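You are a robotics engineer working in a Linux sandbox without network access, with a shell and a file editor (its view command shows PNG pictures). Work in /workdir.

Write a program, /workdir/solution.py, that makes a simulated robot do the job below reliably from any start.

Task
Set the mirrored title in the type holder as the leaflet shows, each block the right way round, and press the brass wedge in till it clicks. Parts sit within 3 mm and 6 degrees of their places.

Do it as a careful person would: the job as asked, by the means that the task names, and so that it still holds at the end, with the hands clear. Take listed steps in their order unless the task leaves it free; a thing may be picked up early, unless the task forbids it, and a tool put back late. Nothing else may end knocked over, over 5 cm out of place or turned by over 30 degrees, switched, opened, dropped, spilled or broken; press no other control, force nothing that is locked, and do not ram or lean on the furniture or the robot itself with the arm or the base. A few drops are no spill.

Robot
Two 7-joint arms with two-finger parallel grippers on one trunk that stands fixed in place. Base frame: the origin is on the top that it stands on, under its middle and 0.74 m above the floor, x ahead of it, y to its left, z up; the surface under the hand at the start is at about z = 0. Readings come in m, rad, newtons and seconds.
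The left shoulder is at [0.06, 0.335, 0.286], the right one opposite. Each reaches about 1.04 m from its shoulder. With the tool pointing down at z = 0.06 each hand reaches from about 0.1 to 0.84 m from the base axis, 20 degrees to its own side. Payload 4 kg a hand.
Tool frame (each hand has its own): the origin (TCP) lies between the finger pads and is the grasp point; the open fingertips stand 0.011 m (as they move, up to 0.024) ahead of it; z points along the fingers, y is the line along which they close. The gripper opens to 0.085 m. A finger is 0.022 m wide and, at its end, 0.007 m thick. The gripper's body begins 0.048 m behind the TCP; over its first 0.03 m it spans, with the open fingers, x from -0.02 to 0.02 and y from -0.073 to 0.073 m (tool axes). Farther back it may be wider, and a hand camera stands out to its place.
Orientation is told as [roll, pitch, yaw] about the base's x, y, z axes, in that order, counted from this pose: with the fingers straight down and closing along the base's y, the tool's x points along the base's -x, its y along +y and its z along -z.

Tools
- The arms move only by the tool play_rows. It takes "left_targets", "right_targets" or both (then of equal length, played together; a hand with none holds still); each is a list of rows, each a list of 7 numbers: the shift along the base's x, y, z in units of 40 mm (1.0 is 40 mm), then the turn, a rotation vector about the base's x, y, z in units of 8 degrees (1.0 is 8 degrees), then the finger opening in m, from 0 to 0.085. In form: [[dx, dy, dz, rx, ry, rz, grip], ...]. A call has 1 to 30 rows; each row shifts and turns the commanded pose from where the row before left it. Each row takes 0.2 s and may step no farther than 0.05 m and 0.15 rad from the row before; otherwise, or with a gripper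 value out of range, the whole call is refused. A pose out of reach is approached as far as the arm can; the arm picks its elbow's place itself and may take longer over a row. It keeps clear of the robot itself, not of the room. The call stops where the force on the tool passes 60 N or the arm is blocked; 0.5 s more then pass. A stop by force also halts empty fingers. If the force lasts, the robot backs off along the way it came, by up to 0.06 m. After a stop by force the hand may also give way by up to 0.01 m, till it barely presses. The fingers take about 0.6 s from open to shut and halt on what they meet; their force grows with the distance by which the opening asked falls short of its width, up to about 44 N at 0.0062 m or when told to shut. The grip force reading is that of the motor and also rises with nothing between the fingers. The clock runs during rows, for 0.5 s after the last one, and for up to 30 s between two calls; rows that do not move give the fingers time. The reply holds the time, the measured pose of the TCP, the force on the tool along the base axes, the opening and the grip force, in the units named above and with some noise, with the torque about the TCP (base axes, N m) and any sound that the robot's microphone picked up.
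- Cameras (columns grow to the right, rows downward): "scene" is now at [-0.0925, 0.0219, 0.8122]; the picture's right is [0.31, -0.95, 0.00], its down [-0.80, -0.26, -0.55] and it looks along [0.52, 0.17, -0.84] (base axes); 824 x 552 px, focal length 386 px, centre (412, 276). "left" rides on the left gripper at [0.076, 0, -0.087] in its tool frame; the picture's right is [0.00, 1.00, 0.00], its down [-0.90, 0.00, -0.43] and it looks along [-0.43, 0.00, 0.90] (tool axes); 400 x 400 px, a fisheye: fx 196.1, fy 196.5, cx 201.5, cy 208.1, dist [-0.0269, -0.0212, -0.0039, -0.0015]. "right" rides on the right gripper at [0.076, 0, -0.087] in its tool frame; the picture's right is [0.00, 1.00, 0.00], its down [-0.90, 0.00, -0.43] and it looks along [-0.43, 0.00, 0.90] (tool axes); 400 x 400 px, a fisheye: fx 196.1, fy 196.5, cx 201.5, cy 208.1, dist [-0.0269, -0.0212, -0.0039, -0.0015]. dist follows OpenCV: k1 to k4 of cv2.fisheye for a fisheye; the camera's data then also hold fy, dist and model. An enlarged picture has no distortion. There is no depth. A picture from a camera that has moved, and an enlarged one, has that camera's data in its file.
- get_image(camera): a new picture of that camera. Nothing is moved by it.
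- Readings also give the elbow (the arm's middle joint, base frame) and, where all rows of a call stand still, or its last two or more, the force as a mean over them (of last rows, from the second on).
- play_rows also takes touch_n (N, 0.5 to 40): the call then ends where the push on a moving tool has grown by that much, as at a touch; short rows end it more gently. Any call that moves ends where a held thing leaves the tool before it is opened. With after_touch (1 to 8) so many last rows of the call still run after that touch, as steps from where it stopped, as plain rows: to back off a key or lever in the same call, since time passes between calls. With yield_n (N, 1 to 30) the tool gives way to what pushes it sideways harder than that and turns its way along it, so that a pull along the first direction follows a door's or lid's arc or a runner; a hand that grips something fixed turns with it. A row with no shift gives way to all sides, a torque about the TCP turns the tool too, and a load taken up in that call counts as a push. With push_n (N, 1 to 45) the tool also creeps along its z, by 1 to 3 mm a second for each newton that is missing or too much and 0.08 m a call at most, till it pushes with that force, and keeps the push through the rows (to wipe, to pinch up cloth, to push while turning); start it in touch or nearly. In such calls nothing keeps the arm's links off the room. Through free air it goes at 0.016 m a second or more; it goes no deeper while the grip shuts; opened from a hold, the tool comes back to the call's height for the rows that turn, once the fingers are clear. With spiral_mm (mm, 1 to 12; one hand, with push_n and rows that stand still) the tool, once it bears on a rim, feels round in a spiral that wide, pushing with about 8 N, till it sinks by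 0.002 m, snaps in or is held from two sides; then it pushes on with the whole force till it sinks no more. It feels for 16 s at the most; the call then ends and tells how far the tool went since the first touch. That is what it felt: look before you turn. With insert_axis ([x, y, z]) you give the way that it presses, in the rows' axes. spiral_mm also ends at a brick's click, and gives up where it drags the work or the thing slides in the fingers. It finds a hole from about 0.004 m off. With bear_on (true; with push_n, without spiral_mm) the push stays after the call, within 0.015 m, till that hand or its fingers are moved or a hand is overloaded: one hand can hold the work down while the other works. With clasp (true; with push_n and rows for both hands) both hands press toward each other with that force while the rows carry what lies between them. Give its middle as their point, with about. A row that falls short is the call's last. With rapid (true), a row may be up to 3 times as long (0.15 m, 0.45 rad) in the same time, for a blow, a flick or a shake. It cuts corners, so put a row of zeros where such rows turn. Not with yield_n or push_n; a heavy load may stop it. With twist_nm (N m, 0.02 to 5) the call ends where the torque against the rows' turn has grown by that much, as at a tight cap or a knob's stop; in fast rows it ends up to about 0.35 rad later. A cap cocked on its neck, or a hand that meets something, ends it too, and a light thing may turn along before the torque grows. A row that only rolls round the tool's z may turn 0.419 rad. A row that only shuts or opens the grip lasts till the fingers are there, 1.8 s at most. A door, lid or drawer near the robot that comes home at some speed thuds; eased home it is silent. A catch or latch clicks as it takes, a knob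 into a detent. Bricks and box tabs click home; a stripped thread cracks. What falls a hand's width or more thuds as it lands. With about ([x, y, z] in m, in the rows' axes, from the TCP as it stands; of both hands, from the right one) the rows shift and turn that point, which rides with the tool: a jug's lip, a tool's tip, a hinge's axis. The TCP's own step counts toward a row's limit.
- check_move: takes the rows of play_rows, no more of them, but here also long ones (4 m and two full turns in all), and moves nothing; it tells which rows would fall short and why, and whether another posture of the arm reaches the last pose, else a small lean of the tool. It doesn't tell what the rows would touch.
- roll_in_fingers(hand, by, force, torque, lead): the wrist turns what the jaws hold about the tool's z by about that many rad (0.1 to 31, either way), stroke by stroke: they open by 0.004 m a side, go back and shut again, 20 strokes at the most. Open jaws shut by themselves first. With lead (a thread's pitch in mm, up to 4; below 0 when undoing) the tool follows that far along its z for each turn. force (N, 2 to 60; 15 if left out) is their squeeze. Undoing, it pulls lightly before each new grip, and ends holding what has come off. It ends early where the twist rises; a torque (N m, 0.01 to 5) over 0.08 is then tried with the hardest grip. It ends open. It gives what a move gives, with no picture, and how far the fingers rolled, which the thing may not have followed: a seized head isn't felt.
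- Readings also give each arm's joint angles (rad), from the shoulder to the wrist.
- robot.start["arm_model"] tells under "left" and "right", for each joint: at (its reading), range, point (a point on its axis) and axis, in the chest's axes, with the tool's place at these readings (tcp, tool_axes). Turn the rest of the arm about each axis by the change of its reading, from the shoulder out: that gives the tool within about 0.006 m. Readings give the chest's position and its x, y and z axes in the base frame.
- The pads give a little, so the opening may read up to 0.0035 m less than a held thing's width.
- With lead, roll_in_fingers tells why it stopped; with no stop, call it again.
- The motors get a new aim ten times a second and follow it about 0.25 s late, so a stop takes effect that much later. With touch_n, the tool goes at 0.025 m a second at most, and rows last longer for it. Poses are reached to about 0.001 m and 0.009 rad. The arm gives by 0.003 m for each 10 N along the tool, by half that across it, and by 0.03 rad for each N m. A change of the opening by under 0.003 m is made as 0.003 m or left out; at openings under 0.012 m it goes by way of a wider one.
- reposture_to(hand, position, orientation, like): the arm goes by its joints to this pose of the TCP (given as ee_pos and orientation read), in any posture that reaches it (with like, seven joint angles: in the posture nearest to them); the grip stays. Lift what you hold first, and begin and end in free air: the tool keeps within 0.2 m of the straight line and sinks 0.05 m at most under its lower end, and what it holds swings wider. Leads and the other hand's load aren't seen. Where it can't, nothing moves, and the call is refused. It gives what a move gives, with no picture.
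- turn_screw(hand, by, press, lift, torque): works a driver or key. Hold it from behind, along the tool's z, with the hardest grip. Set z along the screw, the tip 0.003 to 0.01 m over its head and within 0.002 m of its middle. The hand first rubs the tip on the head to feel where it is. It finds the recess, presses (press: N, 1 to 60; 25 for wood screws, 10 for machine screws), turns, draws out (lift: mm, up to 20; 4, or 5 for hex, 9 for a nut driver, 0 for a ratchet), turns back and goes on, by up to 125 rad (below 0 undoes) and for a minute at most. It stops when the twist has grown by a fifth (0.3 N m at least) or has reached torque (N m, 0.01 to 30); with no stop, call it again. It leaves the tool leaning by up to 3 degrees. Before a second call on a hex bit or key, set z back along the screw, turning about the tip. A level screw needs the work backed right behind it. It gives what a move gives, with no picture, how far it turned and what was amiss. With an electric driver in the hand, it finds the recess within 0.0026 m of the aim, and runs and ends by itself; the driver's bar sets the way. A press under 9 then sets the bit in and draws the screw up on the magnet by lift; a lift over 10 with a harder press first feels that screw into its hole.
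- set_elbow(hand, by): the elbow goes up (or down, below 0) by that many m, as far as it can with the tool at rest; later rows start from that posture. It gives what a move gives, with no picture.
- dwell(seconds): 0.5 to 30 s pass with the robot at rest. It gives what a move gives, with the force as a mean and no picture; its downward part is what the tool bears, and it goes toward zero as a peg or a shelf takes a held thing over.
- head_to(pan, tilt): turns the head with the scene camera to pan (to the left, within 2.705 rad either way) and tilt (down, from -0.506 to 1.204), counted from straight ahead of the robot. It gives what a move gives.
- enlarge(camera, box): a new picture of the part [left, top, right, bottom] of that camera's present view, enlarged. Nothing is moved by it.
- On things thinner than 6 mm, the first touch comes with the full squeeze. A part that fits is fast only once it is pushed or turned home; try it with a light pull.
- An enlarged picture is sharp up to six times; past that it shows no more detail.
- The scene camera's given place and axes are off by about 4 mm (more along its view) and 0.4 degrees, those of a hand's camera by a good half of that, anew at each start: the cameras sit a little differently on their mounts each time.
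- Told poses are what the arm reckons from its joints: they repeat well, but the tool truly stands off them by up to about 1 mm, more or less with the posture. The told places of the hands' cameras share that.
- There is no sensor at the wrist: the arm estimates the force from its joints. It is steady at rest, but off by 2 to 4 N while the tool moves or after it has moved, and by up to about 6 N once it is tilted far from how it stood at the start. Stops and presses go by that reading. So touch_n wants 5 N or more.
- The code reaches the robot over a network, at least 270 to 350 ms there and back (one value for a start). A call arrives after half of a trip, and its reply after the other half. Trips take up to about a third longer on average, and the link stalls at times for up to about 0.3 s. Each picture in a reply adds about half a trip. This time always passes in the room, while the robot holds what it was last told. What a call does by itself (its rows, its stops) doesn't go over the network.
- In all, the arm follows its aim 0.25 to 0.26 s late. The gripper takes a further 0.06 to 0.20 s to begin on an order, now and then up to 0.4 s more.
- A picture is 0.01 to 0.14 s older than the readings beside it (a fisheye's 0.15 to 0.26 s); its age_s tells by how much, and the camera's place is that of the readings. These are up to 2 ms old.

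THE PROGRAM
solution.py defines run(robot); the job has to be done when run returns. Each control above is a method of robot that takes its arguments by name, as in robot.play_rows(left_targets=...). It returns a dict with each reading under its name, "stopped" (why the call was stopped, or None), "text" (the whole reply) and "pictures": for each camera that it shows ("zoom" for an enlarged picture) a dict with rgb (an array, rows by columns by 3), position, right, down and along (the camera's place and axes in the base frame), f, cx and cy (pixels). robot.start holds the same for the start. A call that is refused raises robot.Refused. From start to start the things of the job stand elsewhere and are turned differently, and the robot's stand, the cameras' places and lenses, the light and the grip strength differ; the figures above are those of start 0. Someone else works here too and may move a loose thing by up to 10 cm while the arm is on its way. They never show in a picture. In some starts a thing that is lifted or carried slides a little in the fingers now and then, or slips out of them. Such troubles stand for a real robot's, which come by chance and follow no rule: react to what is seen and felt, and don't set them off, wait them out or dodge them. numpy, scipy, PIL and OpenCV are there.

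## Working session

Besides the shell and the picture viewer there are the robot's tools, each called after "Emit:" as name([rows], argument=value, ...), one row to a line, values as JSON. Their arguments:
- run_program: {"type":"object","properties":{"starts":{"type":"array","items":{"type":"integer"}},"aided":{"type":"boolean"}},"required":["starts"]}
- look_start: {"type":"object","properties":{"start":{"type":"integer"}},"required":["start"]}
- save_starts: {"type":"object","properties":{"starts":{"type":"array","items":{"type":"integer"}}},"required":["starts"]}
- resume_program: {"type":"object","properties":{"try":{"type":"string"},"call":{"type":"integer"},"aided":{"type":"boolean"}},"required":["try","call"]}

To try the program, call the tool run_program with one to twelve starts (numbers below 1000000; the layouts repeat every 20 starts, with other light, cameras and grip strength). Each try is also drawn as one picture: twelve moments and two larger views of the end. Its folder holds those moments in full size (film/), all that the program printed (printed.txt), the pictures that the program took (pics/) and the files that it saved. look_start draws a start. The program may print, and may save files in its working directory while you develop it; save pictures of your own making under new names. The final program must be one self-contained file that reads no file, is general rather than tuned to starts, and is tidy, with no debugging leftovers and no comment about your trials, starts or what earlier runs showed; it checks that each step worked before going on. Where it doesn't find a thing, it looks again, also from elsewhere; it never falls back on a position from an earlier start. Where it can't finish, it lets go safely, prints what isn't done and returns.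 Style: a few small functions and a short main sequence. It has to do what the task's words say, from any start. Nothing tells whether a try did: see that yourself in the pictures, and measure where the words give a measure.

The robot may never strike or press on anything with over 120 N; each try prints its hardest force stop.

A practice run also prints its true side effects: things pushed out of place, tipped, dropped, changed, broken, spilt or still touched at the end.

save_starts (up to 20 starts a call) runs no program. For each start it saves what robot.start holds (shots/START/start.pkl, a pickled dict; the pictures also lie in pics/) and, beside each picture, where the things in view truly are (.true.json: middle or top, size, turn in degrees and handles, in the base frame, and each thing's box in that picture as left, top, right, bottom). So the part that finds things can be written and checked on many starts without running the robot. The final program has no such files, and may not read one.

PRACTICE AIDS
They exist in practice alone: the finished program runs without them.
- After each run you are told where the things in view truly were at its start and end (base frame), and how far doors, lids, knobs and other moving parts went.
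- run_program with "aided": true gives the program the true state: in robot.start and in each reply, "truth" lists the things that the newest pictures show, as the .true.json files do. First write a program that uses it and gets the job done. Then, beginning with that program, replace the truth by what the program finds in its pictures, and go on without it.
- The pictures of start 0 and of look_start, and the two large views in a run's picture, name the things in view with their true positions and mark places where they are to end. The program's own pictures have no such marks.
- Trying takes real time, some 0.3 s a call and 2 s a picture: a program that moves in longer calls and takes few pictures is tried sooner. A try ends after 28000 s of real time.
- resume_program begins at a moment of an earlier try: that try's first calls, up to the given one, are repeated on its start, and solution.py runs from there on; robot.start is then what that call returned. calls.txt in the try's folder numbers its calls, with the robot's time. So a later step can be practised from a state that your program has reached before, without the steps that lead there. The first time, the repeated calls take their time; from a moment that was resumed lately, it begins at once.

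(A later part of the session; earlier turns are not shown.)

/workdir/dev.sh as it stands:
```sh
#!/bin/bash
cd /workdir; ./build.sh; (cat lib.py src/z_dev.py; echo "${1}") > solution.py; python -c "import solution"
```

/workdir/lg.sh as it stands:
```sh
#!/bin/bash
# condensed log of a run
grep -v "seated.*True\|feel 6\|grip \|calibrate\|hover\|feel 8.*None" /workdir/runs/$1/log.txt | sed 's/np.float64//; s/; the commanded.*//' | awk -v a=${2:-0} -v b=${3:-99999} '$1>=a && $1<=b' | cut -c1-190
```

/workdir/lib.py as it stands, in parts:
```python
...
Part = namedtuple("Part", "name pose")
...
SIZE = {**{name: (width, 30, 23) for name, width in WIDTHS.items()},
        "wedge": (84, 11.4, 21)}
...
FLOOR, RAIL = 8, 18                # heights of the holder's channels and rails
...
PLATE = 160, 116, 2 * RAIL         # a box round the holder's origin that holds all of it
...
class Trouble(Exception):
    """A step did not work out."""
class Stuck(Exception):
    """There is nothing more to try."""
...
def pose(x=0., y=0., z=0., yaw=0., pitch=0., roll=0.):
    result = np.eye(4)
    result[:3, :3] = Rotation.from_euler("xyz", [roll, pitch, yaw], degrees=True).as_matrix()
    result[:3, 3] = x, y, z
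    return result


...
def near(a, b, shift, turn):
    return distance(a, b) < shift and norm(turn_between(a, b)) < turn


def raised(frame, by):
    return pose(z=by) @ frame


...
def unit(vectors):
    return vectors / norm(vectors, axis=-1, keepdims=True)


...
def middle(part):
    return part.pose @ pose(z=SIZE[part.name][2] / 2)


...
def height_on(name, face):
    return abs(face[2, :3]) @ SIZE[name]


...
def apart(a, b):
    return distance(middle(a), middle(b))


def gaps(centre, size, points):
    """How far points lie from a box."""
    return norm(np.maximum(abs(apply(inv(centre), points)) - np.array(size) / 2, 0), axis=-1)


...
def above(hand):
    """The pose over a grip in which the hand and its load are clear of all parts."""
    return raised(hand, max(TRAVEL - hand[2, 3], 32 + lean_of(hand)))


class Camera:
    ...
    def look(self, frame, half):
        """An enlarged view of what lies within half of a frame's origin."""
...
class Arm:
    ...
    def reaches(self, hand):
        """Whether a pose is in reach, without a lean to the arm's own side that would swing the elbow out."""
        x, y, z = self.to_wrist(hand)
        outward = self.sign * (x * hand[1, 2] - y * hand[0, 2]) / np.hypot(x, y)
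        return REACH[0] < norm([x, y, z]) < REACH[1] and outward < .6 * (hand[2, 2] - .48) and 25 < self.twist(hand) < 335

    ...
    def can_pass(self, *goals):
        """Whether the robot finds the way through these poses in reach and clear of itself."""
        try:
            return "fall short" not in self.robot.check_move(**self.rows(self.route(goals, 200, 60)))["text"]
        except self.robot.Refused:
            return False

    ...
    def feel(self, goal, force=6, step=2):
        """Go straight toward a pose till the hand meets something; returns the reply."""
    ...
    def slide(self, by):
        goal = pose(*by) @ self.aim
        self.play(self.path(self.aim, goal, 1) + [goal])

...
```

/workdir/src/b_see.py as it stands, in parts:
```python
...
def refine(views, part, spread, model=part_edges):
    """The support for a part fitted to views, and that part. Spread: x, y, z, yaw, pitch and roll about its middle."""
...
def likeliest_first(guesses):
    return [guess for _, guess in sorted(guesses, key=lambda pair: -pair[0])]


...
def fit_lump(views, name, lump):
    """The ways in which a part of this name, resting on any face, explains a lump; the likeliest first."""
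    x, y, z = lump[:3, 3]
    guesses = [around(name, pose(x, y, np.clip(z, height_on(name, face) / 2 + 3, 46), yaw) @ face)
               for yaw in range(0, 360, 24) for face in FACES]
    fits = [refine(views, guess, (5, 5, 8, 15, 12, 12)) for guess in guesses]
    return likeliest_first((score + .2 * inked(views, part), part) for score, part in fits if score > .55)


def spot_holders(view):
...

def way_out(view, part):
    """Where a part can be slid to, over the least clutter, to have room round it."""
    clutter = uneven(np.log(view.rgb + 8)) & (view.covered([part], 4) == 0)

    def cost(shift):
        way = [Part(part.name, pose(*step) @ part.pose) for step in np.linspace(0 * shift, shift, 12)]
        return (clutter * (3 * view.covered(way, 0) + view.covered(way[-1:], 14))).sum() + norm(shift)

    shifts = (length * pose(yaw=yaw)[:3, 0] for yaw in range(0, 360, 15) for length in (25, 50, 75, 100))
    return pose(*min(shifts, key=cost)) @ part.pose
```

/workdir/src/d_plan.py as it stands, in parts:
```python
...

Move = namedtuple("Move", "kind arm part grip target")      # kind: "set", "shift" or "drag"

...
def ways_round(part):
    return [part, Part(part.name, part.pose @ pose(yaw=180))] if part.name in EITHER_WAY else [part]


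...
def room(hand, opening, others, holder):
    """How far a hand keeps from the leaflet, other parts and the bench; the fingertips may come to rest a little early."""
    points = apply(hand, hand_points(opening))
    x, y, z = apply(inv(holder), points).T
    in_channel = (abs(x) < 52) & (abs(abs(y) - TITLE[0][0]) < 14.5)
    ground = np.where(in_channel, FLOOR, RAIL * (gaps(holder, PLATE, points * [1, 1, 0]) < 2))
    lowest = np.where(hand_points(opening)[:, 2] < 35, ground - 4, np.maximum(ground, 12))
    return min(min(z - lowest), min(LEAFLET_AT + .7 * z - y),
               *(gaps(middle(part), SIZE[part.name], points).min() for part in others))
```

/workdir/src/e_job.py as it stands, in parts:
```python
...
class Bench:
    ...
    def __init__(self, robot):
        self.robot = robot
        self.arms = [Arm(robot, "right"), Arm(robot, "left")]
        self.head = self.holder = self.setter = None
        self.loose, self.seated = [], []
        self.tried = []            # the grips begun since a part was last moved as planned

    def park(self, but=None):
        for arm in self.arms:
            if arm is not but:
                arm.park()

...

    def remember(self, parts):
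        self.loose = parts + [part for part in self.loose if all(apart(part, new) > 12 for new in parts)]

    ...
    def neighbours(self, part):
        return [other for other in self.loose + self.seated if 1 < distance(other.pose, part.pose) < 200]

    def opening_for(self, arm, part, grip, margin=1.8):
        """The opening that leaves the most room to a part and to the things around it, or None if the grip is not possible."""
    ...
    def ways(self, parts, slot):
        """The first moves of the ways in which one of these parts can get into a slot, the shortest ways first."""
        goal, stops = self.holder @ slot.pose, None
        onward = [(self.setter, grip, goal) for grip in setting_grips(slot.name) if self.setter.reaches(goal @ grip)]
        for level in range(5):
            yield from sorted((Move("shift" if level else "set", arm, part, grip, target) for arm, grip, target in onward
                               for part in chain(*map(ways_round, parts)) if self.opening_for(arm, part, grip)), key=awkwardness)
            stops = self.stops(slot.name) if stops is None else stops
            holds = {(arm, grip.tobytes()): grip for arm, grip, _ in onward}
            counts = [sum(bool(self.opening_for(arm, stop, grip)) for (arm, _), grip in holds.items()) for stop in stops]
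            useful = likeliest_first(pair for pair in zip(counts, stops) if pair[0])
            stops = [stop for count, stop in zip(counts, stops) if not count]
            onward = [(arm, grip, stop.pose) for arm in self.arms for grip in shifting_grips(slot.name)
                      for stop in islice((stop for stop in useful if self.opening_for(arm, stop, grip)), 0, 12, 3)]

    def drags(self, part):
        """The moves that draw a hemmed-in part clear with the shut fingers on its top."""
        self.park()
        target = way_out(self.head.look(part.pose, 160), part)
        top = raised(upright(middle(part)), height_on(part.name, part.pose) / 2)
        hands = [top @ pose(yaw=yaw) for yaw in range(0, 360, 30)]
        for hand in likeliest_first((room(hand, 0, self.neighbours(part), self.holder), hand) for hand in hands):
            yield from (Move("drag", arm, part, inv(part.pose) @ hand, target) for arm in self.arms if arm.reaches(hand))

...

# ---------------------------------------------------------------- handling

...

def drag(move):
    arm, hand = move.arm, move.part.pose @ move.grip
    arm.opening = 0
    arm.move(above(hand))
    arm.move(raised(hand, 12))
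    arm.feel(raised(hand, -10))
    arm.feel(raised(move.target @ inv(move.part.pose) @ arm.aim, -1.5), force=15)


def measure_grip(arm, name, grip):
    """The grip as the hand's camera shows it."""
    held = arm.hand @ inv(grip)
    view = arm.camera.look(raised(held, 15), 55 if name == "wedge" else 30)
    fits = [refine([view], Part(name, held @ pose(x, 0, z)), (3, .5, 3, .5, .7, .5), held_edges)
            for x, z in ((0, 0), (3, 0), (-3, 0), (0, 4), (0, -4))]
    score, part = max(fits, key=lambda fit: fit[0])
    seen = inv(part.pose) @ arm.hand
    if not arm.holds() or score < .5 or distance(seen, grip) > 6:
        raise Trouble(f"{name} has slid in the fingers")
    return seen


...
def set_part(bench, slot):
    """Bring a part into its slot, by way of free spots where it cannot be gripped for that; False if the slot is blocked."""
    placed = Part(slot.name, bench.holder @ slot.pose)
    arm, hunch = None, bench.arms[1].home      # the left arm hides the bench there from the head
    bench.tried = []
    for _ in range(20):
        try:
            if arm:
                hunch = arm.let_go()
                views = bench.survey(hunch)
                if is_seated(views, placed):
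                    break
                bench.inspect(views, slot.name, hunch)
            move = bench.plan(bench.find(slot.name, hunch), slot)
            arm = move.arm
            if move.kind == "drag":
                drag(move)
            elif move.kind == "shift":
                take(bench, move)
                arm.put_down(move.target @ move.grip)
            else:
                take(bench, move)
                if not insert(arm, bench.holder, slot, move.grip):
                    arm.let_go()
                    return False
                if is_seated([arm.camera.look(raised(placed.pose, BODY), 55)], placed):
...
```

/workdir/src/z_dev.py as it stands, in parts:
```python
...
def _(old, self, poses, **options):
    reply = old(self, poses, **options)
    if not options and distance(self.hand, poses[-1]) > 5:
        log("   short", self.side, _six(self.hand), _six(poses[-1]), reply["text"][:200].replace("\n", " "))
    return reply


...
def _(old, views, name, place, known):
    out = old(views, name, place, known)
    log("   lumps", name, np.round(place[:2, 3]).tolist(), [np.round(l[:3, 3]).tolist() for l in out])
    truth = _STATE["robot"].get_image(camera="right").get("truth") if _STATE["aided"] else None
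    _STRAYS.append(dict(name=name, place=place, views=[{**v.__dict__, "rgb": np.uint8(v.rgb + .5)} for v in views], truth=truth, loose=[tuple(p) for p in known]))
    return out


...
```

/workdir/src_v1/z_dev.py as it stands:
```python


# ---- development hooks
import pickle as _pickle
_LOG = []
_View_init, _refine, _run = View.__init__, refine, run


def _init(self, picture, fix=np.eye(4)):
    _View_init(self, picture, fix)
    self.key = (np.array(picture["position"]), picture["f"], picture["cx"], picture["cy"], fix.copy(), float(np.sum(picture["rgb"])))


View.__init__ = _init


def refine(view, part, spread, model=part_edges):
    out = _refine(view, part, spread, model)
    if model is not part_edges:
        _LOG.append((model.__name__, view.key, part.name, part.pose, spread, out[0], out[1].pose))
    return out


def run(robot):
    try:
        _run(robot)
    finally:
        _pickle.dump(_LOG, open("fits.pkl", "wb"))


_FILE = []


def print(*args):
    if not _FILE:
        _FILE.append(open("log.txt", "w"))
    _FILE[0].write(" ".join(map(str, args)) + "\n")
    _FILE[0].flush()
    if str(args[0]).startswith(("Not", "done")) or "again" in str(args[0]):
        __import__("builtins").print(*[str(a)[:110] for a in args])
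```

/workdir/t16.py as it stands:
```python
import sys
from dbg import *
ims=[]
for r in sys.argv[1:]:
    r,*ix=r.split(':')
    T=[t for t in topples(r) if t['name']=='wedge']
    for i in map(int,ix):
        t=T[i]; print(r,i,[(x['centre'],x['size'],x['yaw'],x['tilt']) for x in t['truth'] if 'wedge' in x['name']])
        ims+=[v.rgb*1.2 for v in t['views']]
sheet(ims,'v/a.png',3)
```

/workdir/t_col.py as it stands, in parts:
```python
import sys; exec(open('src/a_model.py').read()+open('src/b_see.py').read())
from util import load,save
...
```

Emit:
run_program(starts=[22,32,26,35], aided=true)

```text
start 22: the program ran to its end; ended at 640 s after 290 calls; force stops 0; side effects: none; picture: runs/023_start22/film.png
truly, at the start (base frame, m): type block middle [0.34, 0.146, 0.018], turned 21.0 degrees; type block middle [0.444, 0.158, 0.018], turned -7.0 degrees; type block middle [0.45, 0.229, 0.018], turned -142.0 degrees; type block middle [0.32, 0.203, 0.018], turned -142.0 degrees; type block middle [0.406, 0.191, 0.018], turned -136.0 degrees; type block middle [0.313, 0.372, 0.012], turned -112.0 degrees; type block middle [0.365, 0.24, 0.018], turned 41.0 degrees; type block middle [0.403, 0.105, 0.018], turned -139.0 degrees; type block middle [0.561, 0.135, 0.012], turned 141.0 degrees; locking wedge middle [0.319, 0.118, 0.017], turned -140.0 degrees; type board middle [0.391, 0.178, 0.005], turned -140.0 degrees; leaflet middle [0.653, 0.04, 0.133], turned -135.0 degrees; leaflet middle [0.349, -0.264, 0.133], turned -135.0 degrees; tie ribbon middle [0.119, -0.113, 0.001]
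truly, at the end (base frame, m): type block middle [0.286, 0.02, 0.02], turned -135.0 degrees; type block middle [0.236, -0.03, 0.02], turned -135.0 degrees; type block middle [0.253, -0.012, 0.02], turned -135.0 degrees; type block middle [0.27, 0.005, 0.02], turned -135.0 degrees; type block middle [0.249, 0.061, 0.02], turned -135.0 degrees; type block middle [0.237, 0.049, 0.02], turned -135.0 degrees; type block middle [0.223, 0.035, 0.02], turned -135.0 degrees; type block middle [0.211, 0.024, 0.02], turned -135.0 degrees; type block middle [0.198, 0.01, 0.02], turned -135.0 degrees; locking wedge middle [0.204, -0.023, 0.019], turned -135.0 degrees; leaflet middle [0.349, -0.264, 0.133], turned -135.0 degrees
CHAOS drop of wedge; trying again
done

start 32: the program ran to its end; ended at 2251 s after 872 calls; force stops 0; side effects: none; picture: runs/023_start32/film.png
truly, at the start (base frame, m): type block middle [0.239, 0.353, 0.018], turned 94.0 degrees; type block middle [0.302, 0.412, 0.018], turned -93.0 degrees; type block middle [0.237, 0.469, 0.018], turned -91.0 degrees; type block middle [0.175, 0.352, 0.018], turned -91.0 degrees; type block middle [0.217, 0.407, 0.018], turned 15.0 degrees; type block middle [0.15, 0.597, 0.012], turned -90.0 degrees; type block middle [0.174, 0.41, 0.018], turned 92.0 degrees; type block middle [0.317, 0.324, 0.018], turned 145.0 degrees; type block middle [0.379, 0.418, 0.012], turned 86.0 degrees; locking wedge middle [0.24, 0.297, 0.017], turned -89.0 degrees; leaflet middle [0.534, 0.49, 0.133], turned -90.0 degrees; leaflet middle [0.534, 0.06, 0.133], turned -90.0 degrees; type board middle [0.238, 0.391, 0.005], turned -89.0 degrees; tie ribbon middle [0.264, 0.005, 0.001]
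truly, at the end (base frame, m): type block middle [0.287, 0.217, 0.02], turned -90.0 degrees; type block middle [0.288, 0.133, 0.02], turned -91.0 degrees; type block middle [0.287, 0.158, 0.02], turned -89.0 degrees; type block middle [0.288, 0.194, 0.02], turned -90.0 degrees; type block middle [0.232, 0.22, 0.02], turned -90.0 degrees; type block middle [0.233, 0.202, 0.02], turned -90.0 degrees; type block middle [0.232, 0.171, 0.02], turned -89.0 degrees; type block middle [0.233, 0.152, 0.02], turned 90.0 degrees; type block middle [0.232, 0.134, 0.02], turned -90.0 degrees; locking wedge middle [0.256, 0.168, 0.042], turned -86.0 degrees; type board middle [0.238, 0.391, 0.005], turned -89.0 degrees
CHAOS drop of wedge; trying again
wedge is no longer where it was; trying again
the right hand does not get there; trying again
wedge is no longer where it was; trying again
Not finished: no loose A was found

start 26: the program ran to its end; ended at 599 s after 262 calls; force stops 0; side effects: none; picture: runs/023_start26/film.png
truly, at the start (base frame, m): type block middle [0.263, 0.105, 0.018], turned 63.0 degrees; type block middle [0.347, 0.124, 0.018], turned -124.0 degrees; type block middle [0.32, 0.206, 0.018], turned -122.0 degrees; type block middle [0.207, 0.137, 0.018], turned -122.0 degrees; type block middle [0.292, 0.156, 0.018], turned -116.0 degrees; type block middle [0.504, 0.19, 0.012], turned 4.0 degrees; type block middle [0.236, 0.187, 0.018], turned 61.0 degrees; type block middle [0.319, 0.073, 0.018], turned -119.0 degrees; type block middle [0.367, -0.024, 0.012], turned 157.0 degrees; locking wedge middle [0.235, 0.056, 0.017], turned -120.0 degrees; leaflet middle [0.582, -0.031, 0.133], turned -135.0 degrees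; type board middle [0.282, 0.138, 0.005], turned -120.0 degrees; leaflet middle [0.278, -0.335, 0.133], turned -135.0 degrees
truly, at the end (base frame, m): type block middle [0.215, -0.05, 0.02], turned -135.0 degrees; type block middle [0.166, -0.099, 0.02], turned -135.0 degrees; type block middle [0.182, -0.083, 0.02], turned -135.0 degrees; type block middle [0.199, -0.066, 0.02], turned -135.0 degrees; type block middle [0.178, -0.009, 0.02], turned -135.0 degrees; type block middle [0.166, -0.022, 0.02], turned -135.0 degrees; type block middle [0.152, -0.036, 0.02], turned -135.0 degrees; type block middle [0.14, -0.048, 0.02], turned 45.0 degrees; type block middle [0.127, -0.06, 0.02], turned -135.0 degrees; locking wedge middle [0.133, -0.093, 0.019], turned -135.0 degrees; leaflet middle [0.278, -0.335, 0.133], turned -135.0 degrees
CHAOS drop of wedge; trying again
done

start 35: the program ran to its end; ended at 2102 s after 790 calls; force stops 0; side effects: none; picture: runs/023_start35/film.png
truly, at the start (base frame, m): type block middle [0.233, 0.16, 0.018], turned 86.0 degrees; type block middle [0.304, 0.21, 0.018], turned -101.0 degrees; type block middle [0.273, 0.255, 0.018], turned 165.0 degrees; type block middle [0.187, 0.168, 0.018], turned -125.0 degrees; type block middle [0.24, 0.217, 0.018], turned -93.0 degrees; type block middle [0.156, 0.401, 0.012], turned 100.0 degrees; type block middle [0.177, 0.225, 0.018], turned 84.0 degrees; type block middle [0.297, 0.152, 0.018], turned -96.0 degrees; type block middle [0.297, 0.39, 0.012], turned 136.0 degrees; locking wedge middle [0.227, 0.104, 0.017], turned -97.0 degrees; leaflet middle [0.534, -0.14, 0.133], turned -90.0 degrees; tie ribbon middle [0.264, -0.195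, 0.001]; type board middle [0.238, 0.197, 0.005], turned -97.0 degrees; door lever middle [0.672, 0.911, 0.281], turned to -0.0 degrees (shut 0.0, open 40.0); leaflet middle [0.534, 0.29, 0.133], turned -90.0 degrees
truly, at the end (base frame, m): type block middle [0.288, 0.017, 0.02], turned -90.0 degrees; type block middle [0.287, -0.053, 0.02], turned -90.0 degrees; type block middle [0.288, -0.03, 0.02], turned -90.0 degrees; type block middle [0.288, -0.006, 0.02], turned -90.0 degrees; type block middle [0.232, 0.02, 0.02], turned -90.0 degrees; type block middle [0.233, 0.002, 0.02], turned -90.0 degrees; type block middle [0.233, -0.018, 0.02], turned -90.0 degrees; type block middle [0.232, -0.034, 0.02], turned 90.0 degrees; type block middle [0.232, -0.052, 0.02], turned -90.0 degrees; locking wedge middle [0.245, 0.063, 0.009], turned -90.0 degrees
truly, parts that move: door lever turns from 0 (shut) to 40 (open) degrees: -0 at the start, -0 to -0 on the way, -0 at the end
CHAOS drop of wedge; trying again
the left hand does not get there; trying again
the left hand does not get there; trying again
the left hand does not get there; trying again
Not finished: wedge could not be set
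```

```bash
cd /workdir; sed -i 's/"seated.\*True/"low elbow\\|seated.*True/' lg.sh; cat lg.sh; ./lg.sh 023_start22 450 | grep -v "seated.*False" | head -20; echo; ./lg.sh 023_start32 | grep -v "seated.*False" | awk '/PLAN wedge/{p=1} p' | head -70
```

```text
#!/bin/bash
# condensed log of a run
grep -v "low elbow\|seated.*True\|feel 6\|grip \|calibrate\|hover\|feel 8.*None" /workdir/runs/$1/log.txt | sed 's/np.float64//; s/; the commanded.*//' | awk -v a=${2:-0} -v b=${3:-99999} '$1>=a && $1<=b' | cut -c1-190
   458 PLAN wedge right set 11.4 [320.4, 114.6, -0.0, -49.9, -0.0, -0.0] -> [203.9, -22.1, 8.0, -45.3, -0.0, 0.0] leans 0 0 cpu 0
   489 CHAOS drop of wedge; trying again
   503    lumps wedge [244.0, 29.0] [[218.0, -1.0, 43.0]]
   528    lumps wedge [218.0, -1.0] [[218.0, -0.0, 45.0]]
   528    stray wedge [([218.0, -1.1, 30.9, -45.8, -0.3, -1.1], (0.91))]
   528 PLAN wedge right set 11.4 [218.0, -1.1, 30.9, -45.8, -0.3, -1.1] -> [203.9, -22.1, 8.0, -45.3, -0.0, 0.0] leans 1 0 cpu 0
   609    feel 30 [0.1, 0.5, 15.8] stopped in row 20 (right hand) SNAP
   627 done

   939 PLAN wedge right set 11.4 [242.1, 298.2, 2.2, 0.8, -0.0, 0.0] -> [260.3, 129.0, 7.9, -0.1, 0.0, 0.1] leans 0 0 cpu 0
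   968 CHAOS drop of wedge; trying again
   984    lumps wedge [253.0, 218.0] [[258.0, 179.0, 44.0]]
  1009    lumps wedge [258.0, 179.0] [[239.0, 178.0, 38.0]]
  1009    stray wedge [([243.7, 179.0, 31.0, -179.6, 0.3, 1.2], (0.62))]
  1009 PLAN wedge right set 11.4 [243.7, 179.0, 31.0, -179.6, 0.3, 1.2] -> [260.3, 129.0, 7.9, -0.1, 0.0, 0.1] leans 1 0 cpu 0
  1028 wedge is no longer where it was; trying again
  1050    lumps wedge [244.0, 179.0] [[279.0, 179.0, 39.0]]
  1075    lumps wedge [279.0, 179.0] [[235.0, 179.0, 42.0]]
  1075    stray wedge []
  1095 PLAN wedge right drag 11.4 [269.1, 185.1, 2.8, 0.6, 0.0, -0.0] -> [344.1, 185.1, 2.8, 0.6, 0.0, -0.0] leans 0 0 cpu 4
  1113    short right [270.0, 193.5, 50.7, 0.2, -0.1, 1.2] [269.1, 185.1, 35.8, 0.6, 0.0, 0.0] time_s: 1112.7 left_ee_pos: [0.1352, 0.6099, 0.3032] left_orientation: [0.0, 0.0, -1.834] left_
  1114    short right [268.1, 190.1, 36.9, 1.0, -0.3, 0.7] [269.1, 185.1, 35.8, 0.6, 0.0, 0.0] time_s: 1114.2 left_ee_pos: [0.1352, 0.6099, 0.3032] left_orientation: [0.0, 0.0, -1.834] left_
  1116 the right hand does not get there; trying again
  1117    short right [269.5, 172.0, 92.5, 0.5, 0.3, -1.8] [267.8, 189.4, 110.0, 0.8, 0.0, 0.4] time_s: 1117.3 left_ee_pos: [0.1353, 0.61, 0.3031] left_orientation: [0.0, 0.0, -1.834] left_w
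  1138    lumps wedge [269.0, 172.0] [[238.0, 165.0, 43.0]]
  1164    lumps wedge [238.0, 165.0] [[269.0, 167.0, 38.0]]
  1164    stray wedge [([257.0, 167.5, 31.3, -175.9, -0.1, 0.5], (0.86))]
  1164 PLAN wedge right set 11.4 [257.0, 167.5, 31.3, -175.9, -0.1, 0.5] -> [260.3, 129.0, 7.9, -0.1, 0.0, 0.1] leans 0 0 cpu 0
  1180 wedge is no longer where it was; trying again
  1203    lumps wedge [257.0, 167.0] [[234.0, 165.0, 40.0]]
  1203    stray wedge [([243.4, 166.6, 31.2, -175.8, 0.2, 0.5], (0.59))]
  1225 PLAN wedge right drag 11.6 [243.4, 166.6, 31.2, -175.8, 0.2, 0.5] -> [143.4, 166.6, 31.2, -175.8, 0.2, 0.5] leans 0 0 cpu 0
  1247    feel 15 [-0.7, 1.3, 2.0] None 
  1261    lumps wedge [143.0, 167.0] [[225.0, 166.0, 47.0]]
  1282    lumps wedge [225.0, 166.0] [[272.0, 168.0, 41.0]]
  1282    stray wedge [([264.5, 168.1, 30.9, 4.0, -0.2, -0.6], (0.62))]
  1282 PLAN wedge right set 11.4 [264.5, 168.1, 30.9, 4.0, -0.2, -0.6] -> [260.3, 129.0, 7.9, -0.1, 0.0, 0.1] leans 1 0 cpu 0
  1409    lumps A [152.0, 615.0] [[121.0, 681.0, 36.0]]
  1429    lumps A [121.0, 681.0] [[101.0, 726.0, 39.0], [194.0, 757.0, 12.0]]
  1429    stray A []
  1429    stray A []
  1468    lumps A [42.0, 616.0] [[31.0, 676.0, 36.0]]
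  1488    lumps A [31.0, 676.0] [[22.0, 719.0, 39.0]]
  1488    stray A []
  1518    lumps A [151.0, 505.0] []
  1539    lumps A [262.0, 615.0] [[224.0, 690.0, 35.0]]
  1559    lumps A [224.0, 690.0] [[190.0, 735.0, 38.0], [260.0, 772.0, 25.0]]
  1559    stray A []
  1559    stray A []
  1595    lumps A [41.0, 506.0] []
  1618    lumps A [261.0, 505.0] []
  1635    lumps A [-68.0, 616.0] [[-87.0, 659.0, 39.0]]
  1656    lumps A [-87.0, 659.0] [[-105.0, 689.0, 40.0]]
  1656    stray A []
  1686    lumps A [-69.0, 506.0] [[-155.0, 499.0, 31.0]]
  1707    lumps A [-155.0, 499.0] [[-202.0, 496.0, 40.0]]
  1707    stray A []
  1739    lumps A [372.0, 615.0] [[331.0, 699.0, 34.0]]
  1759    lumps A [331.0, 699.0] [[291.0, 747.0, 37.0]]
  1759    stray A []
  1790    lumps A [261.0, 395.0] []
  1810    lumps A [371.0, 505.0] []
  1832    lumps A [-69.0, 396.0] []
  1857    lumps A [371.0, 395.0] []
  1880    lumps A [261.0, 285.0] []
  1905    lumps A [371.0, 285.0] [[452.0, 234.0, 37.0]]
  1926    lumps A [150.0, 175.0] [[227.0, 165.0, 33.0]]
  1949    lumps A [227.0, 165.0] [[234.0, 160.0, 21.0], [287.0, 162.0, 28.0]]
  1949    stray A []
  1949    stray A []
  1996    lumps A [260.0, 175.0] [[287.0, 160.0, 24.0], [233.0, 165.0, 26.0]]
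  2023    lumps A [287.0, 160.0] [[288.0, 160.0, 25.0], [232.0, 164.0, 26.0]]
  2023    stray A []
  2023    stray A []
  2074    lumps A [370.0, 175.0] [[297.0, 157.0, 32.0], [453.0, 219.0, 28.0]]
  2096    lumps A [297.0, 157.0] [[288.0, 160.0, 25.0], [231.0, 167.0, 26.0]]
  2096    stray A []
  2096    stray A []
  2144    lumps A [150.0, 65.0] []
```

```bash
cd /workdir; ./lg.sh 023_start35 | grep -v "seated.*False" | awk '/PLAN wedge/{p=1} p' | grep -v lumps| head -60
```

```text
   524 PLAN wedge right set 11.4 [227.3, 104.6, 6.3, -6.4, 0.0, -0.0] -> [260.3, -71.0, 8.0, 0.1, -0.0, 0.0] leans 0 0 cpu 0
   554 CHAOS drop of wedge; trying again
   568    stray wedge [([245.9, 69.9, 3.5, -0.2, 0.3, 47.0], (0.77))]
   588 PLAN wedge right drag 84.1 [245.9, 69.9, 3.5, -0.2, 0.3, 47.0] -> [245.9, 144.9, 3.5, -0.2, 0.3, 47.0] leans 0 0 cpu 5
   611    feel 15 [0.1, 0.7, 1.7] None 
   646    stray wedge [([246.3, 69.6, 3.7, -0.2, 0.3, 47.9], (0.78))]
   665 PLAN wedge left drag 84.3 [246.3, 69.6, 3.7, -0.2, 0.3, 47.9] -> [246.3, 144.6, 3.7, -0.2, 0.3, 47.9] leans 0 0 cpu 5
   693    feel 15 [0.1, -0.6, 1.5] None 
   739    stray wedge [([246.2, 70.3, 3.6, 0.4, 0.1, 52.0], (0.82))]
   756 PLAN wedge left drag 84.5 [246.2, 70.3, 3.6, 0.4, 0.1, 52.0] -> [146.2, 70.3, 3.6, 0.4, 0.1, 52.0] leans 0 0 cpu 4
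   786    feel 15 [0.1, -0.2, 1.6] None 
   834    stray wedge [([245.8, 71.0, 3.4, 0.3, -0.2, 54.9], (0.83))]
   852 PLAN wedge right drag 84.1 [245.8, 71.0, 3.4, 0.3, -0.2, 54.9] -> [245.8, 171.0, 3.4, 0.3, -0.2, 54.9] leans 0 0 cpu 5
   878    feel 15 [0.2, 0.8, 1.2] None 
   913    stray wedge [([246.0, 54.5, 19.0, 0.4, -0.7, -136.9], (0.61))]
   930 PLAN wedge left drag 83.2 [246.0, 54.5, 19.0, 0.4, -0.7, -136.9] -> [146.0, 54.5, 19.0, 0.4, -0.7, -136.9] leans 0 0 cpu 5
   961    feel 15 [0.5, 0.0, 1.6] None 
  1008    stray wedge [([245.8, 71.3, 3.8, 0.3, -0.2, 54.5], (0.86))]
  1026 PLAN wedge right drag 62.7 [245.8, 71.3, 3.8, 0.3, -0.2, 54.5] -> [245.8, 146.3, 3.8, 0.3, -0.2, 54.5] leans 0 0 cpu 5
  1051    feel 15 [-0.5, 0.8, 1.3] None 
  1092    stray wedge [([246.2, 71.2, 4.1, 0.4, -0.4, 53.7], (0.74))]
  1110 PLAN wedge right drag 62.7 [246.2, 71.2, 4.1, 0.4, -0.4, 53.7] -> [246.2, 171.2, 4.1, 0.4, -0.4, 53.7] leans 0 0 cpu 4
  1137    feel 15 [0.8, 0.6, 1.2] None 
  1178    stray wedge [([245.8, 54.4, 18.0, -179.6, 0.9, 134.8], (0.65))]
  1196 PLAN wedge right drag 83.3 [245.8, 54.4, 18.0, -179.6, 0.9, 134.8] -> [145.8, 54.4, 18.0, -179.6, 0.9, 134.8] leans 0 0 cpu 4
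  1221    feel 15 [0.1, -0.4, 1.3] None 
  1258    stray wedge [([245.8, 71.7, 3.8, -179.7, 0.3, -56.6], (0.82))]
  1276 PLAN wedge right drag 62.8 [245.8, 71.7, 3.8, -179.7, 0.3, -56.6] -> [245.8, 171.7, 3.8, -179.7, 0.3, -56.6] leans 0 0 cpu 4
  1301    feel 15 [0.0, -0.1, 1.4] None 
  1336    stray wedge [([245.6, 71.7, 3.9, -179.7, 0.7, -56.4], (0.74))]
  1355 PLAN wedge right drag 63.0 [245.6, 71.7, 3.9, -179.7, 0.7, -56.4] -> [245.6, 146.7, 3.9, -179.7, 0.7, -56.4] leans 0 0 cpu 4
  1379    feel 15 [-0.3, 1.2, 1.3] None 
  1414    stray wedge [([245.8, 71.7, 3.6, 0.2, 0.1, 57.2], (0.8))]
  1434 PLAN wedge right drag 62.6 [245.8, 71.7, 3.6, 0.2, 0.1, 57.2] -> [145.8, 71.7, 3.6, 0.2, 0.1, 57.2] leans 0 0 cpu 5
  1462    feel 15 [0.1, 0.1, 1.7] None 
  1504    stray wedge [([245.5, 72.1, 4.1, 0.3, -0.2, 57.7], (0.77))]
  1523 PLAN wedge left drag 84.7 [245.5, 72.1, 4.1, 0.3, -0.2, 57.7] -> [245.5, 172.1, 4.1, 0.3, -0.2, 57.7] leans 0 0 cpu 6
  1539    short left [273.7, 87.6, 63.9, 70.5, 0.2, 0.1] [245.5, 63.3, 53.0, 60.4, 0.0, 0.0] time_s: 1538.7 left_ee_pos: [0.2738, 0.0877, 0.0879] left_orientation: [0.002, 0.004, 1.23] left_
  1540    short left [274.2, 86.7, 64.6, 70.1, 0.5, -0.3] [245.5, 63.3, 53.0, 60.4, 0.0, 0.0] time_s: 1539.7 left_ee_pos: [0.2742, 0.0869, 0.0886] left_orientation: [-0.005, 0.009, 1.224] le
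  1541    short left [273.5, 86.1, 64.3, 70.1, 0.5, -0.3] [245.5, 63.3, 53.0, 60.4, 0.0, 0.0] time_s: 1540.6 left_ee_pos: [0.2735, 0.0863, 0.0883] left_orientation: [-0.005, 0.009, 1.224] le
  1541 the left hand does not get there; trying again
  1586    stray wedge [([245.7, 72.1, 3.8, -179.7, 0.3, -57.7], (0.79))]
  1607 PLAN wedge right drag 84.7 [245.7, 72.1, 3.8, -179.7, 0.3, -57.7] -> [245.7, 172.1, 3.8, -179.7, 0.3, -57.7] leans 0 0 cpu 5
  1633    feel 15 [-0.1, 0.5, 1.2] None 
  1670    stray wedge [([245.4, 72.1, 3.8, -179.7, 0.9, -57.3], (0.79))]
  1690 PLAN wedge right drag 84.8 [245.4, 72.1, 3.8, -179.7, 0.9, -57.3] -> [245.4, 172.1, 3.8, -179.7, 0.9, -57.3] leans 0 0 cpu 5
  1716    feel 15 [0.2, 0.9, 1.4] None 
  1752    stray wedge [([245.3, 54.5, 17.1, 0.4, -1.2, -132.2], (0.65))]
  1775 PLAN wedge left drag 83.1 [245.3, 54.5, 17.1, 0.4, -1.2, -132.2] -> [145.3, 54.5, 17.1, 0.4, -1.2, -132.2] leans 0 0 cpu 6
  1790    short left [276.3, 87.9, 64.4, 67.9, -0.1, -0.1] [245.4, 62.2, 54.2, 57.8, 0.0, 0.0] time_s: 1790.5 left_ee_pos: [0.2762, 0.0879, 0.0884] left_orientation: [-0.002, -0.002, 1.185] 
  1792    short left [276.1, 86.5, 64.1, 67.9, 0.3, -0.5] [245.4, 62.2, 54.2, 57.8, 0.0, 0.0] time_s: 1791.5 left_ee_pos: [0.2759, 0.0867, 0.0881] left_orientation: [-0.009, 0.005, 1.185] le
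  1792    short left [276.6, 85.5, 64.3, 67.4, 0.3, -0.4] [245.4, 62.2, 54.2, 57.8, 0.0, 0.0] time_s: 1792.5 left_ee_pos: [0.2765, 0.0857, 0.0883] left_orientation: [-0.007, 0.005, 1.176] le
  1792 the left hand does not get there; trying again
  1838    stray wedge [([245.5, 72.0, 3.9, -179.6, 0.2, -57.0], (0.76))]
  1860 PLAN wedge right drag 84.7 [245.5, 72.0, 3.9, -179.6, 0.2, -57.0] -> [245.5, 172.0, 3.9, -179.6, 0.2, -57.0] leans 0 0 cpu 4
  1886    feel 15 [0.7, 1.2, 1.6] None 
  1910 PLAN wedge right drag 84.7 [245.5, 72.0, 3.9, -179.6, 0.2, -57.0] -> [245.5, 172.0, 3.9, -179.6, 0.2, -57.0] leans 0 0 cpu 4
  1936    feel 15 [0.2, 0.3, 1.3] None 
  1971    stray wedge [([245.6, 72.1, 3.7, -179.7, 0.9, -57.2], (0.81))]
  1992 PLAN wedge right drag 84.8 [245.6, 72.1, 3.7, -179.7, 0.9, -57.2] -> [245.6, 172.1, 3.7, -179.7, 0.9, -57.2] leans 0 0 cpu 4
```

```bash
cd /workdir; OMP_NUM_THREADS=1 python t16.py 023_start32:1:3 023_start35:0
```

```text
023_start32 1 [([0.257, 0.179, 0.042], [0.012, 0.084, 0.021], -89.0, 0)]
023_start32 3 [([0.257, 0.179, 0.042], [0.012, 0.084, 0.021], -89.0, 0)]
023_start35 0 [([0.246, 0.062, 0.01], [0.012, 0.084, 0.021], -91.0, 48)]
```

View /workdir/v/a.png

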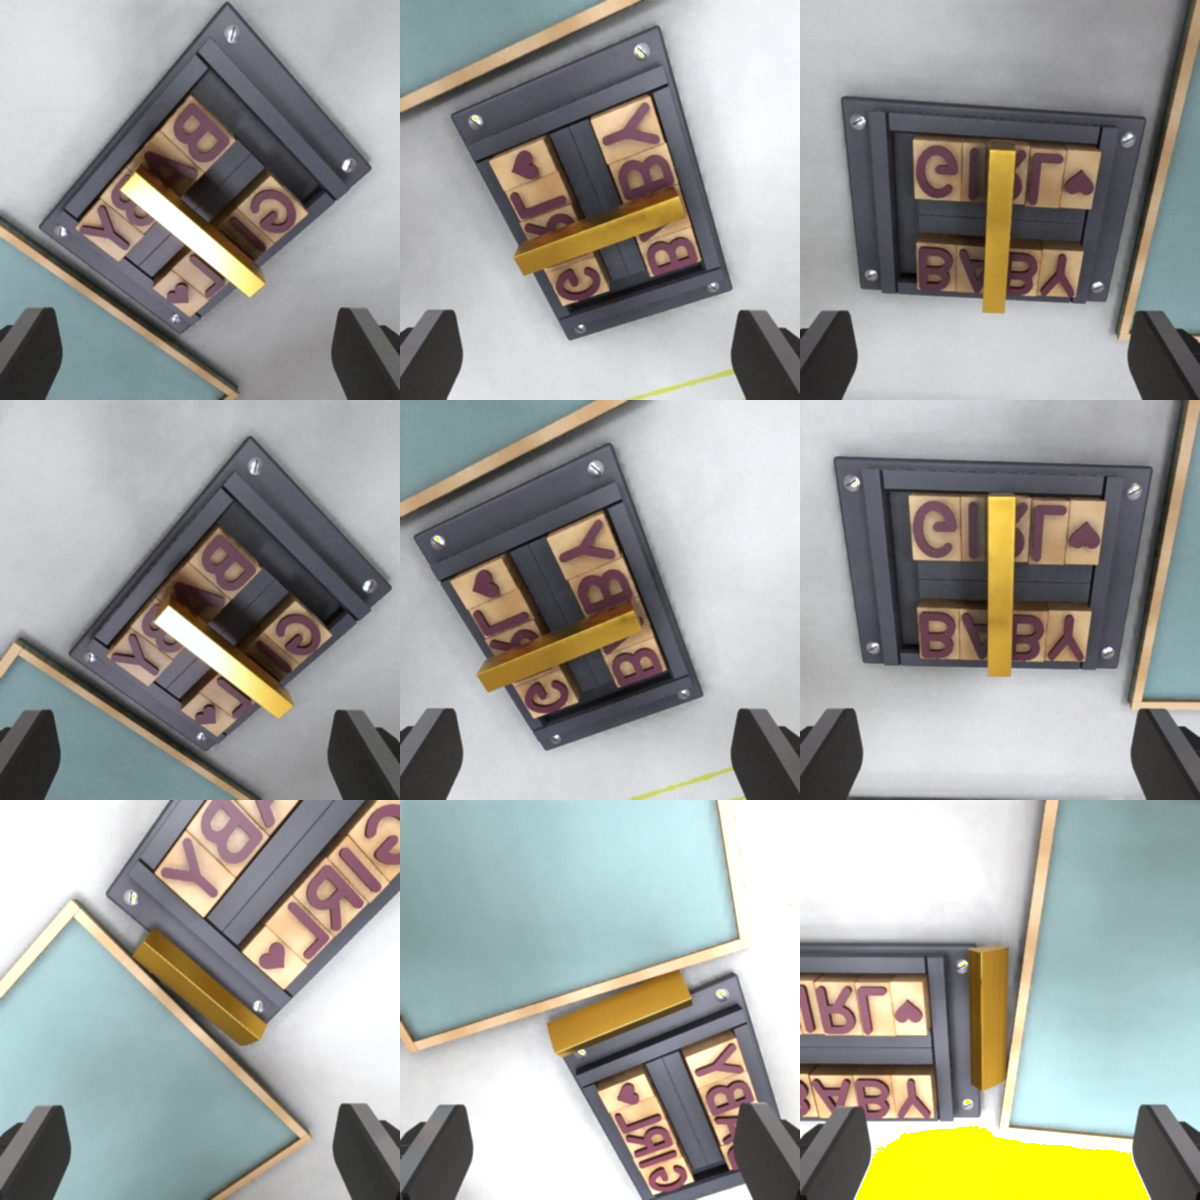

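```bash
cd /workdir; python - <<'E'
s=open('src/b_see.py').read()
s=s.replace('''    fits = [refine(views, guess, (5, 5, 8, 15, 12, 12)) for guess in guesses]
    return''','''    fits = [refine(views, guess, (5, 5, 8, 15, 12, 12)) for guess in guesses]
    fits += [refine(views, Part(name, part.pose @ pose(share * SIZE[name][0])), (5, 5, 8, 15, 12, 12))
             for part in likeliest_first(fits)[:6] for share in (-.3, -.15, .15, .3)]
    return''')
s=s.replace('''def way_out(view, part):
    """Where a part can be slid to, over the least clutter, to have room round it."""''','''def way_out(view, part, directions):
    """The shift in one of these directions that slides a part over the least clutter to a place with room round it."""''')
s=s.replace('''    shifts = (length * pose(yaw=yaw)[:3, 0] for yaw in range(0, 360, 15) for length in (25, 50, 75, 100))
    return pose(*min(shifts, key=cost)) @ part.pose
''','''    return min((length * unit(direction * [1, 1, 0]) for direction in directions for length in (25, 50, 75, 100)), key=cost)
''')
open('src/b_see.py','w').write(s)

s=open('src/d_plan.py').read()
s=s.replace('# kind: "set", "shift" or "drag"','# kind: "set", "shift", "drag" or "push"')
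s=s.replace('''    ground = np.where(in_channel, FLOOR, RAIL * (gaps(holder, PLATE, points * [1, 1, 0]) < 2))
''','''    ground = np.where(in_channel | (abs(x) > 68), FLOOR, RAIL) * (gaps(holder, PLATE, points * [1, 1, 0]) < 2)
''')
open('src/d_plan.py','w').write(s)

s=open('src/e_job.py').read()
a=s.index("    def drags(self, part):"); b=s.index("# ---------------------------------------------------------------- handling")
s=s[:a]+'''    def shoves(self, part, kind):
        """The moves that slide a part clear with the shut fingers: a drag on its top, or a push on its far end."""
        self.park()
        view, centre = self.head.look(part.pose, 160), pose(*middle(part)[:3, 3])
        if kind == "drag":
            shift = way_out(view, part, [pose(yaw=yaw)[:3, 0] for yaw in range(0, 360, 15)])
            tip = raised(centre, height_on(part.name, part.pose) / 2)
        else:
            length, axis = max((size, i) for i, size in enumerate(SIZE[part.name]) if abs(part.pose[2, i]) < .75)
            shift = way_out(view, part, [part.pose[:3, axis], -part.pose[:3, axis]])
            tip, shift = pose(*-(length / 2 + 15) * unit(shift)) @ centre, shift + 6 * unit(shift)
        hands = [tip @ pose(yaw=yaw) for yaw in range(0, 360, 30)]
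        for hand in likeliest_first((room(hand, 0, self.neighbours(part), self.holder), hand) for hand in hands):
            yield from (Move(kind, arm, part, inv(part.pose) @ hand, pose(*shift) @ part.pose)
                        for arm in self.arms if arm.reaches(hand))

    def plan(self, parts, slot):
        """The next move toward bringing one of these parts into a slot; what has failed twice is not tried again."""
        before = [move for move in self.tried if any(apart(move.part, part) < 10 for part in parts)]
        kinds = ("push", "drag") if before and before[-1].kind == "drag" else ("drag", "push")
        for move in chain(self.ways(parts, slot) if len(before) % 6 < 4 else (), *(self.shoves(parts[0], kind) for kind in kinds)):
            take, put = move.part.pose @ move.grip, move.target @ move.grip
            if sum(near(take, tried.part.pose @ tried.grip, 8, 10) for tried in before) < 2:
                self.park(but=move.arm)
                if move.arm.can_pass(above(take), take, above(take), above(put), put):
                    self.tried.append(move)
                    return move
        raise Stuck(f"{slot.name} cannot be gripped")


'''+s[b:]
s=s.replace("self.tried = []            # the grips begun since a part was last moved as planned","self.tried = []            # the moves begun so far")
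a=s.index("def drag(move):"); b=s.index("def measure_grip(")
s=s[:a]+'''def shove(move):
    """Feel down with the shut fingers and move them along the bench: pressing for a drag, just clear for a push."""
    arm, hand = move.arm, move.part.pose @ move.grip
    arm.opening = 0
    arm.move(raised(hand, 45))
    arm.feel(raised(hand, -10 if move.kind == "drag" else -3))
    if (arm.hand - hand)[2, 3] > 6:
        raise Trouble(f"something is in the way at {move.part.name}")
    arm.slide((0, 0, -1.5 if move.kind == "drag" else 1.5))
    arm.feel(move.target @ inv(move.part.pose) @ arm.aim, force=15)


'''+s[b:]
s=s.replace('''            if move.kind == "drag":
                drag(move)
''','''            if move.kind in ("drag", "push"):
                shove(move)
''')
s=s.replace("            bench.tried = []\n","").replace("    bench.tried = []\n","")
s=s.replace('''        for level in range(5):
            yield from sorted((Move("shift" if level else "set", arm, part, grip, target) for arm, grip, target in onward
                               for part in chain(*map(ways_round, parts)) if self.opening_for(arm, part, grip)), key=awkwardness)
''','''        for level in range(5):
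            ready = [way for part in parts for way in ways_round(part) if level or not self.on_holder(part)]
            yield from sorted((Move("shift" if level else "set", arm, part, grip, target) for arm, grip, target in onward
                               for part in ready if self.opening_for(arm, part, grip)), key=awkwardness)
''')
s=s.replace('''    def remember(self, parts):''','''    def on_holder(self, part):
        return gaps(self.holder, PLATE, middle(part)[:3, 3] * [1, 1, 0]) == 0

    def remember(self, parts):''')
open('src/e_job.py','w').write(s)
s=open('src/z_dev.py').read()
s=s.replace('np.uint8(v.rgb + .5)','np.uint8(np.minimum(v.rgb + .5, 255))').replace('reply["text"][:200]','reply["text"][-200:]')
open('src/z_dev.py','w').write(s)
E
./build.sh; OMP_NUM_THREADS=1 timeout 550 python t17.py 023_start32 | head -40
```

```text
023_start32 9 off 40 truth [0.012, 0.084, 0.021] yaw -89.0 tilt 0 z [0.031, 0.052] | [[1, 0, 2]]
023_start32 10 off 1 truth [0.012, 0.084, 0.021] yaw -89.0 tilt 0 z [0.031, 0.052] | [[-19, -1, -3]]
      0.81 dc [ 0.8  0.4 -0.4] x [ 1.    0.01 -0.  ] z [0.   0.02 1.  ]
023_start32 11 off 13 truth [0.012, 0.084, 0.021] yaw -89.0 tilt 0 z [0.031, 0.052] | [[22, 0, -3]]
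      0.83 dc [ 0.6  0.4 -0.7] x [1.   0.01 0.  ] z [-0.    0.01  1.  ]
023_start32 12 off 22 truth [0.012, 0.084, 0.021] yaw -89.0 tilt 0 z [0.031, 0.052] | [[-23, 0, 0]]
023_start32 13 off 13 truth [0.012, 0.084, 0.021] yaw -86.0 tilt 0 z [0.031, 0.052] | [[-19, -3, 1]]
      0.83 dc [ 0.  -0.5 -0.4] x [ 1.    0.07 -0.01] z [0.01 0.01 1.  ]
023_start32 14 off 19 truth [0.012, 0.084, 0.021] yaw -86.0 tilt 0 z [0.031, 0.052] | [[12, -1, -5]]
      0.88 dc [ 0.  -0.4 -0.2] x [ 1.    0.07 -0.  ] z [0.   0.01 1.  ]
      0.59 dc [ 0.1 -0.4  0.4] x [ 1.    0.07 -0.  ] z [-0.01  0.15 -0.99]
      0.59 dc [-15.9  -1.5  -0.2] x [-1.   -0.07  0.  ] z [0.   0.01 1.  ]
      0.58 dc [ 0.1 -0.4  0.4] x [ 1.    0.07 -0.  ] z [-0.01  0.15 -0.99]
023_start32 15 off 1 truth [0.012, 0.084, 0.021] yaw -86.0 tilt 0 z [0.031, 0.052] | [[-23, -3, -1]]
      0.87 dc [ 0.1 -0.4 -0.3] x [-1.   -0.07  0.  ] z [0.   0.01 1.  ]
023_start32 17 off 31 truth [0.012, 0.084, 0.021] yaw -86.0 tilt 0 z [0.031, 0.052] | [[16, 0, -1]]
```

```bash
cd /workdir; python - <<'E'
s=open('src/e_job.py').read()
s=s.replace('''    arm, hunch = None, bench.arms[1].home      # the left arm hides the bench there from the head
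''','''    arm, hunch = None, bench.arms[1].home      # the left arm hides the bench there from the head
    bench.tried = []
''').replace("# the moves begun so far","# the moves begun for the slot in hand")
open('src/e_job.py','w').write(s)
E
./dev.sh 'CHAOS.update(wedge=[35])'
```

```text
(no output)
```

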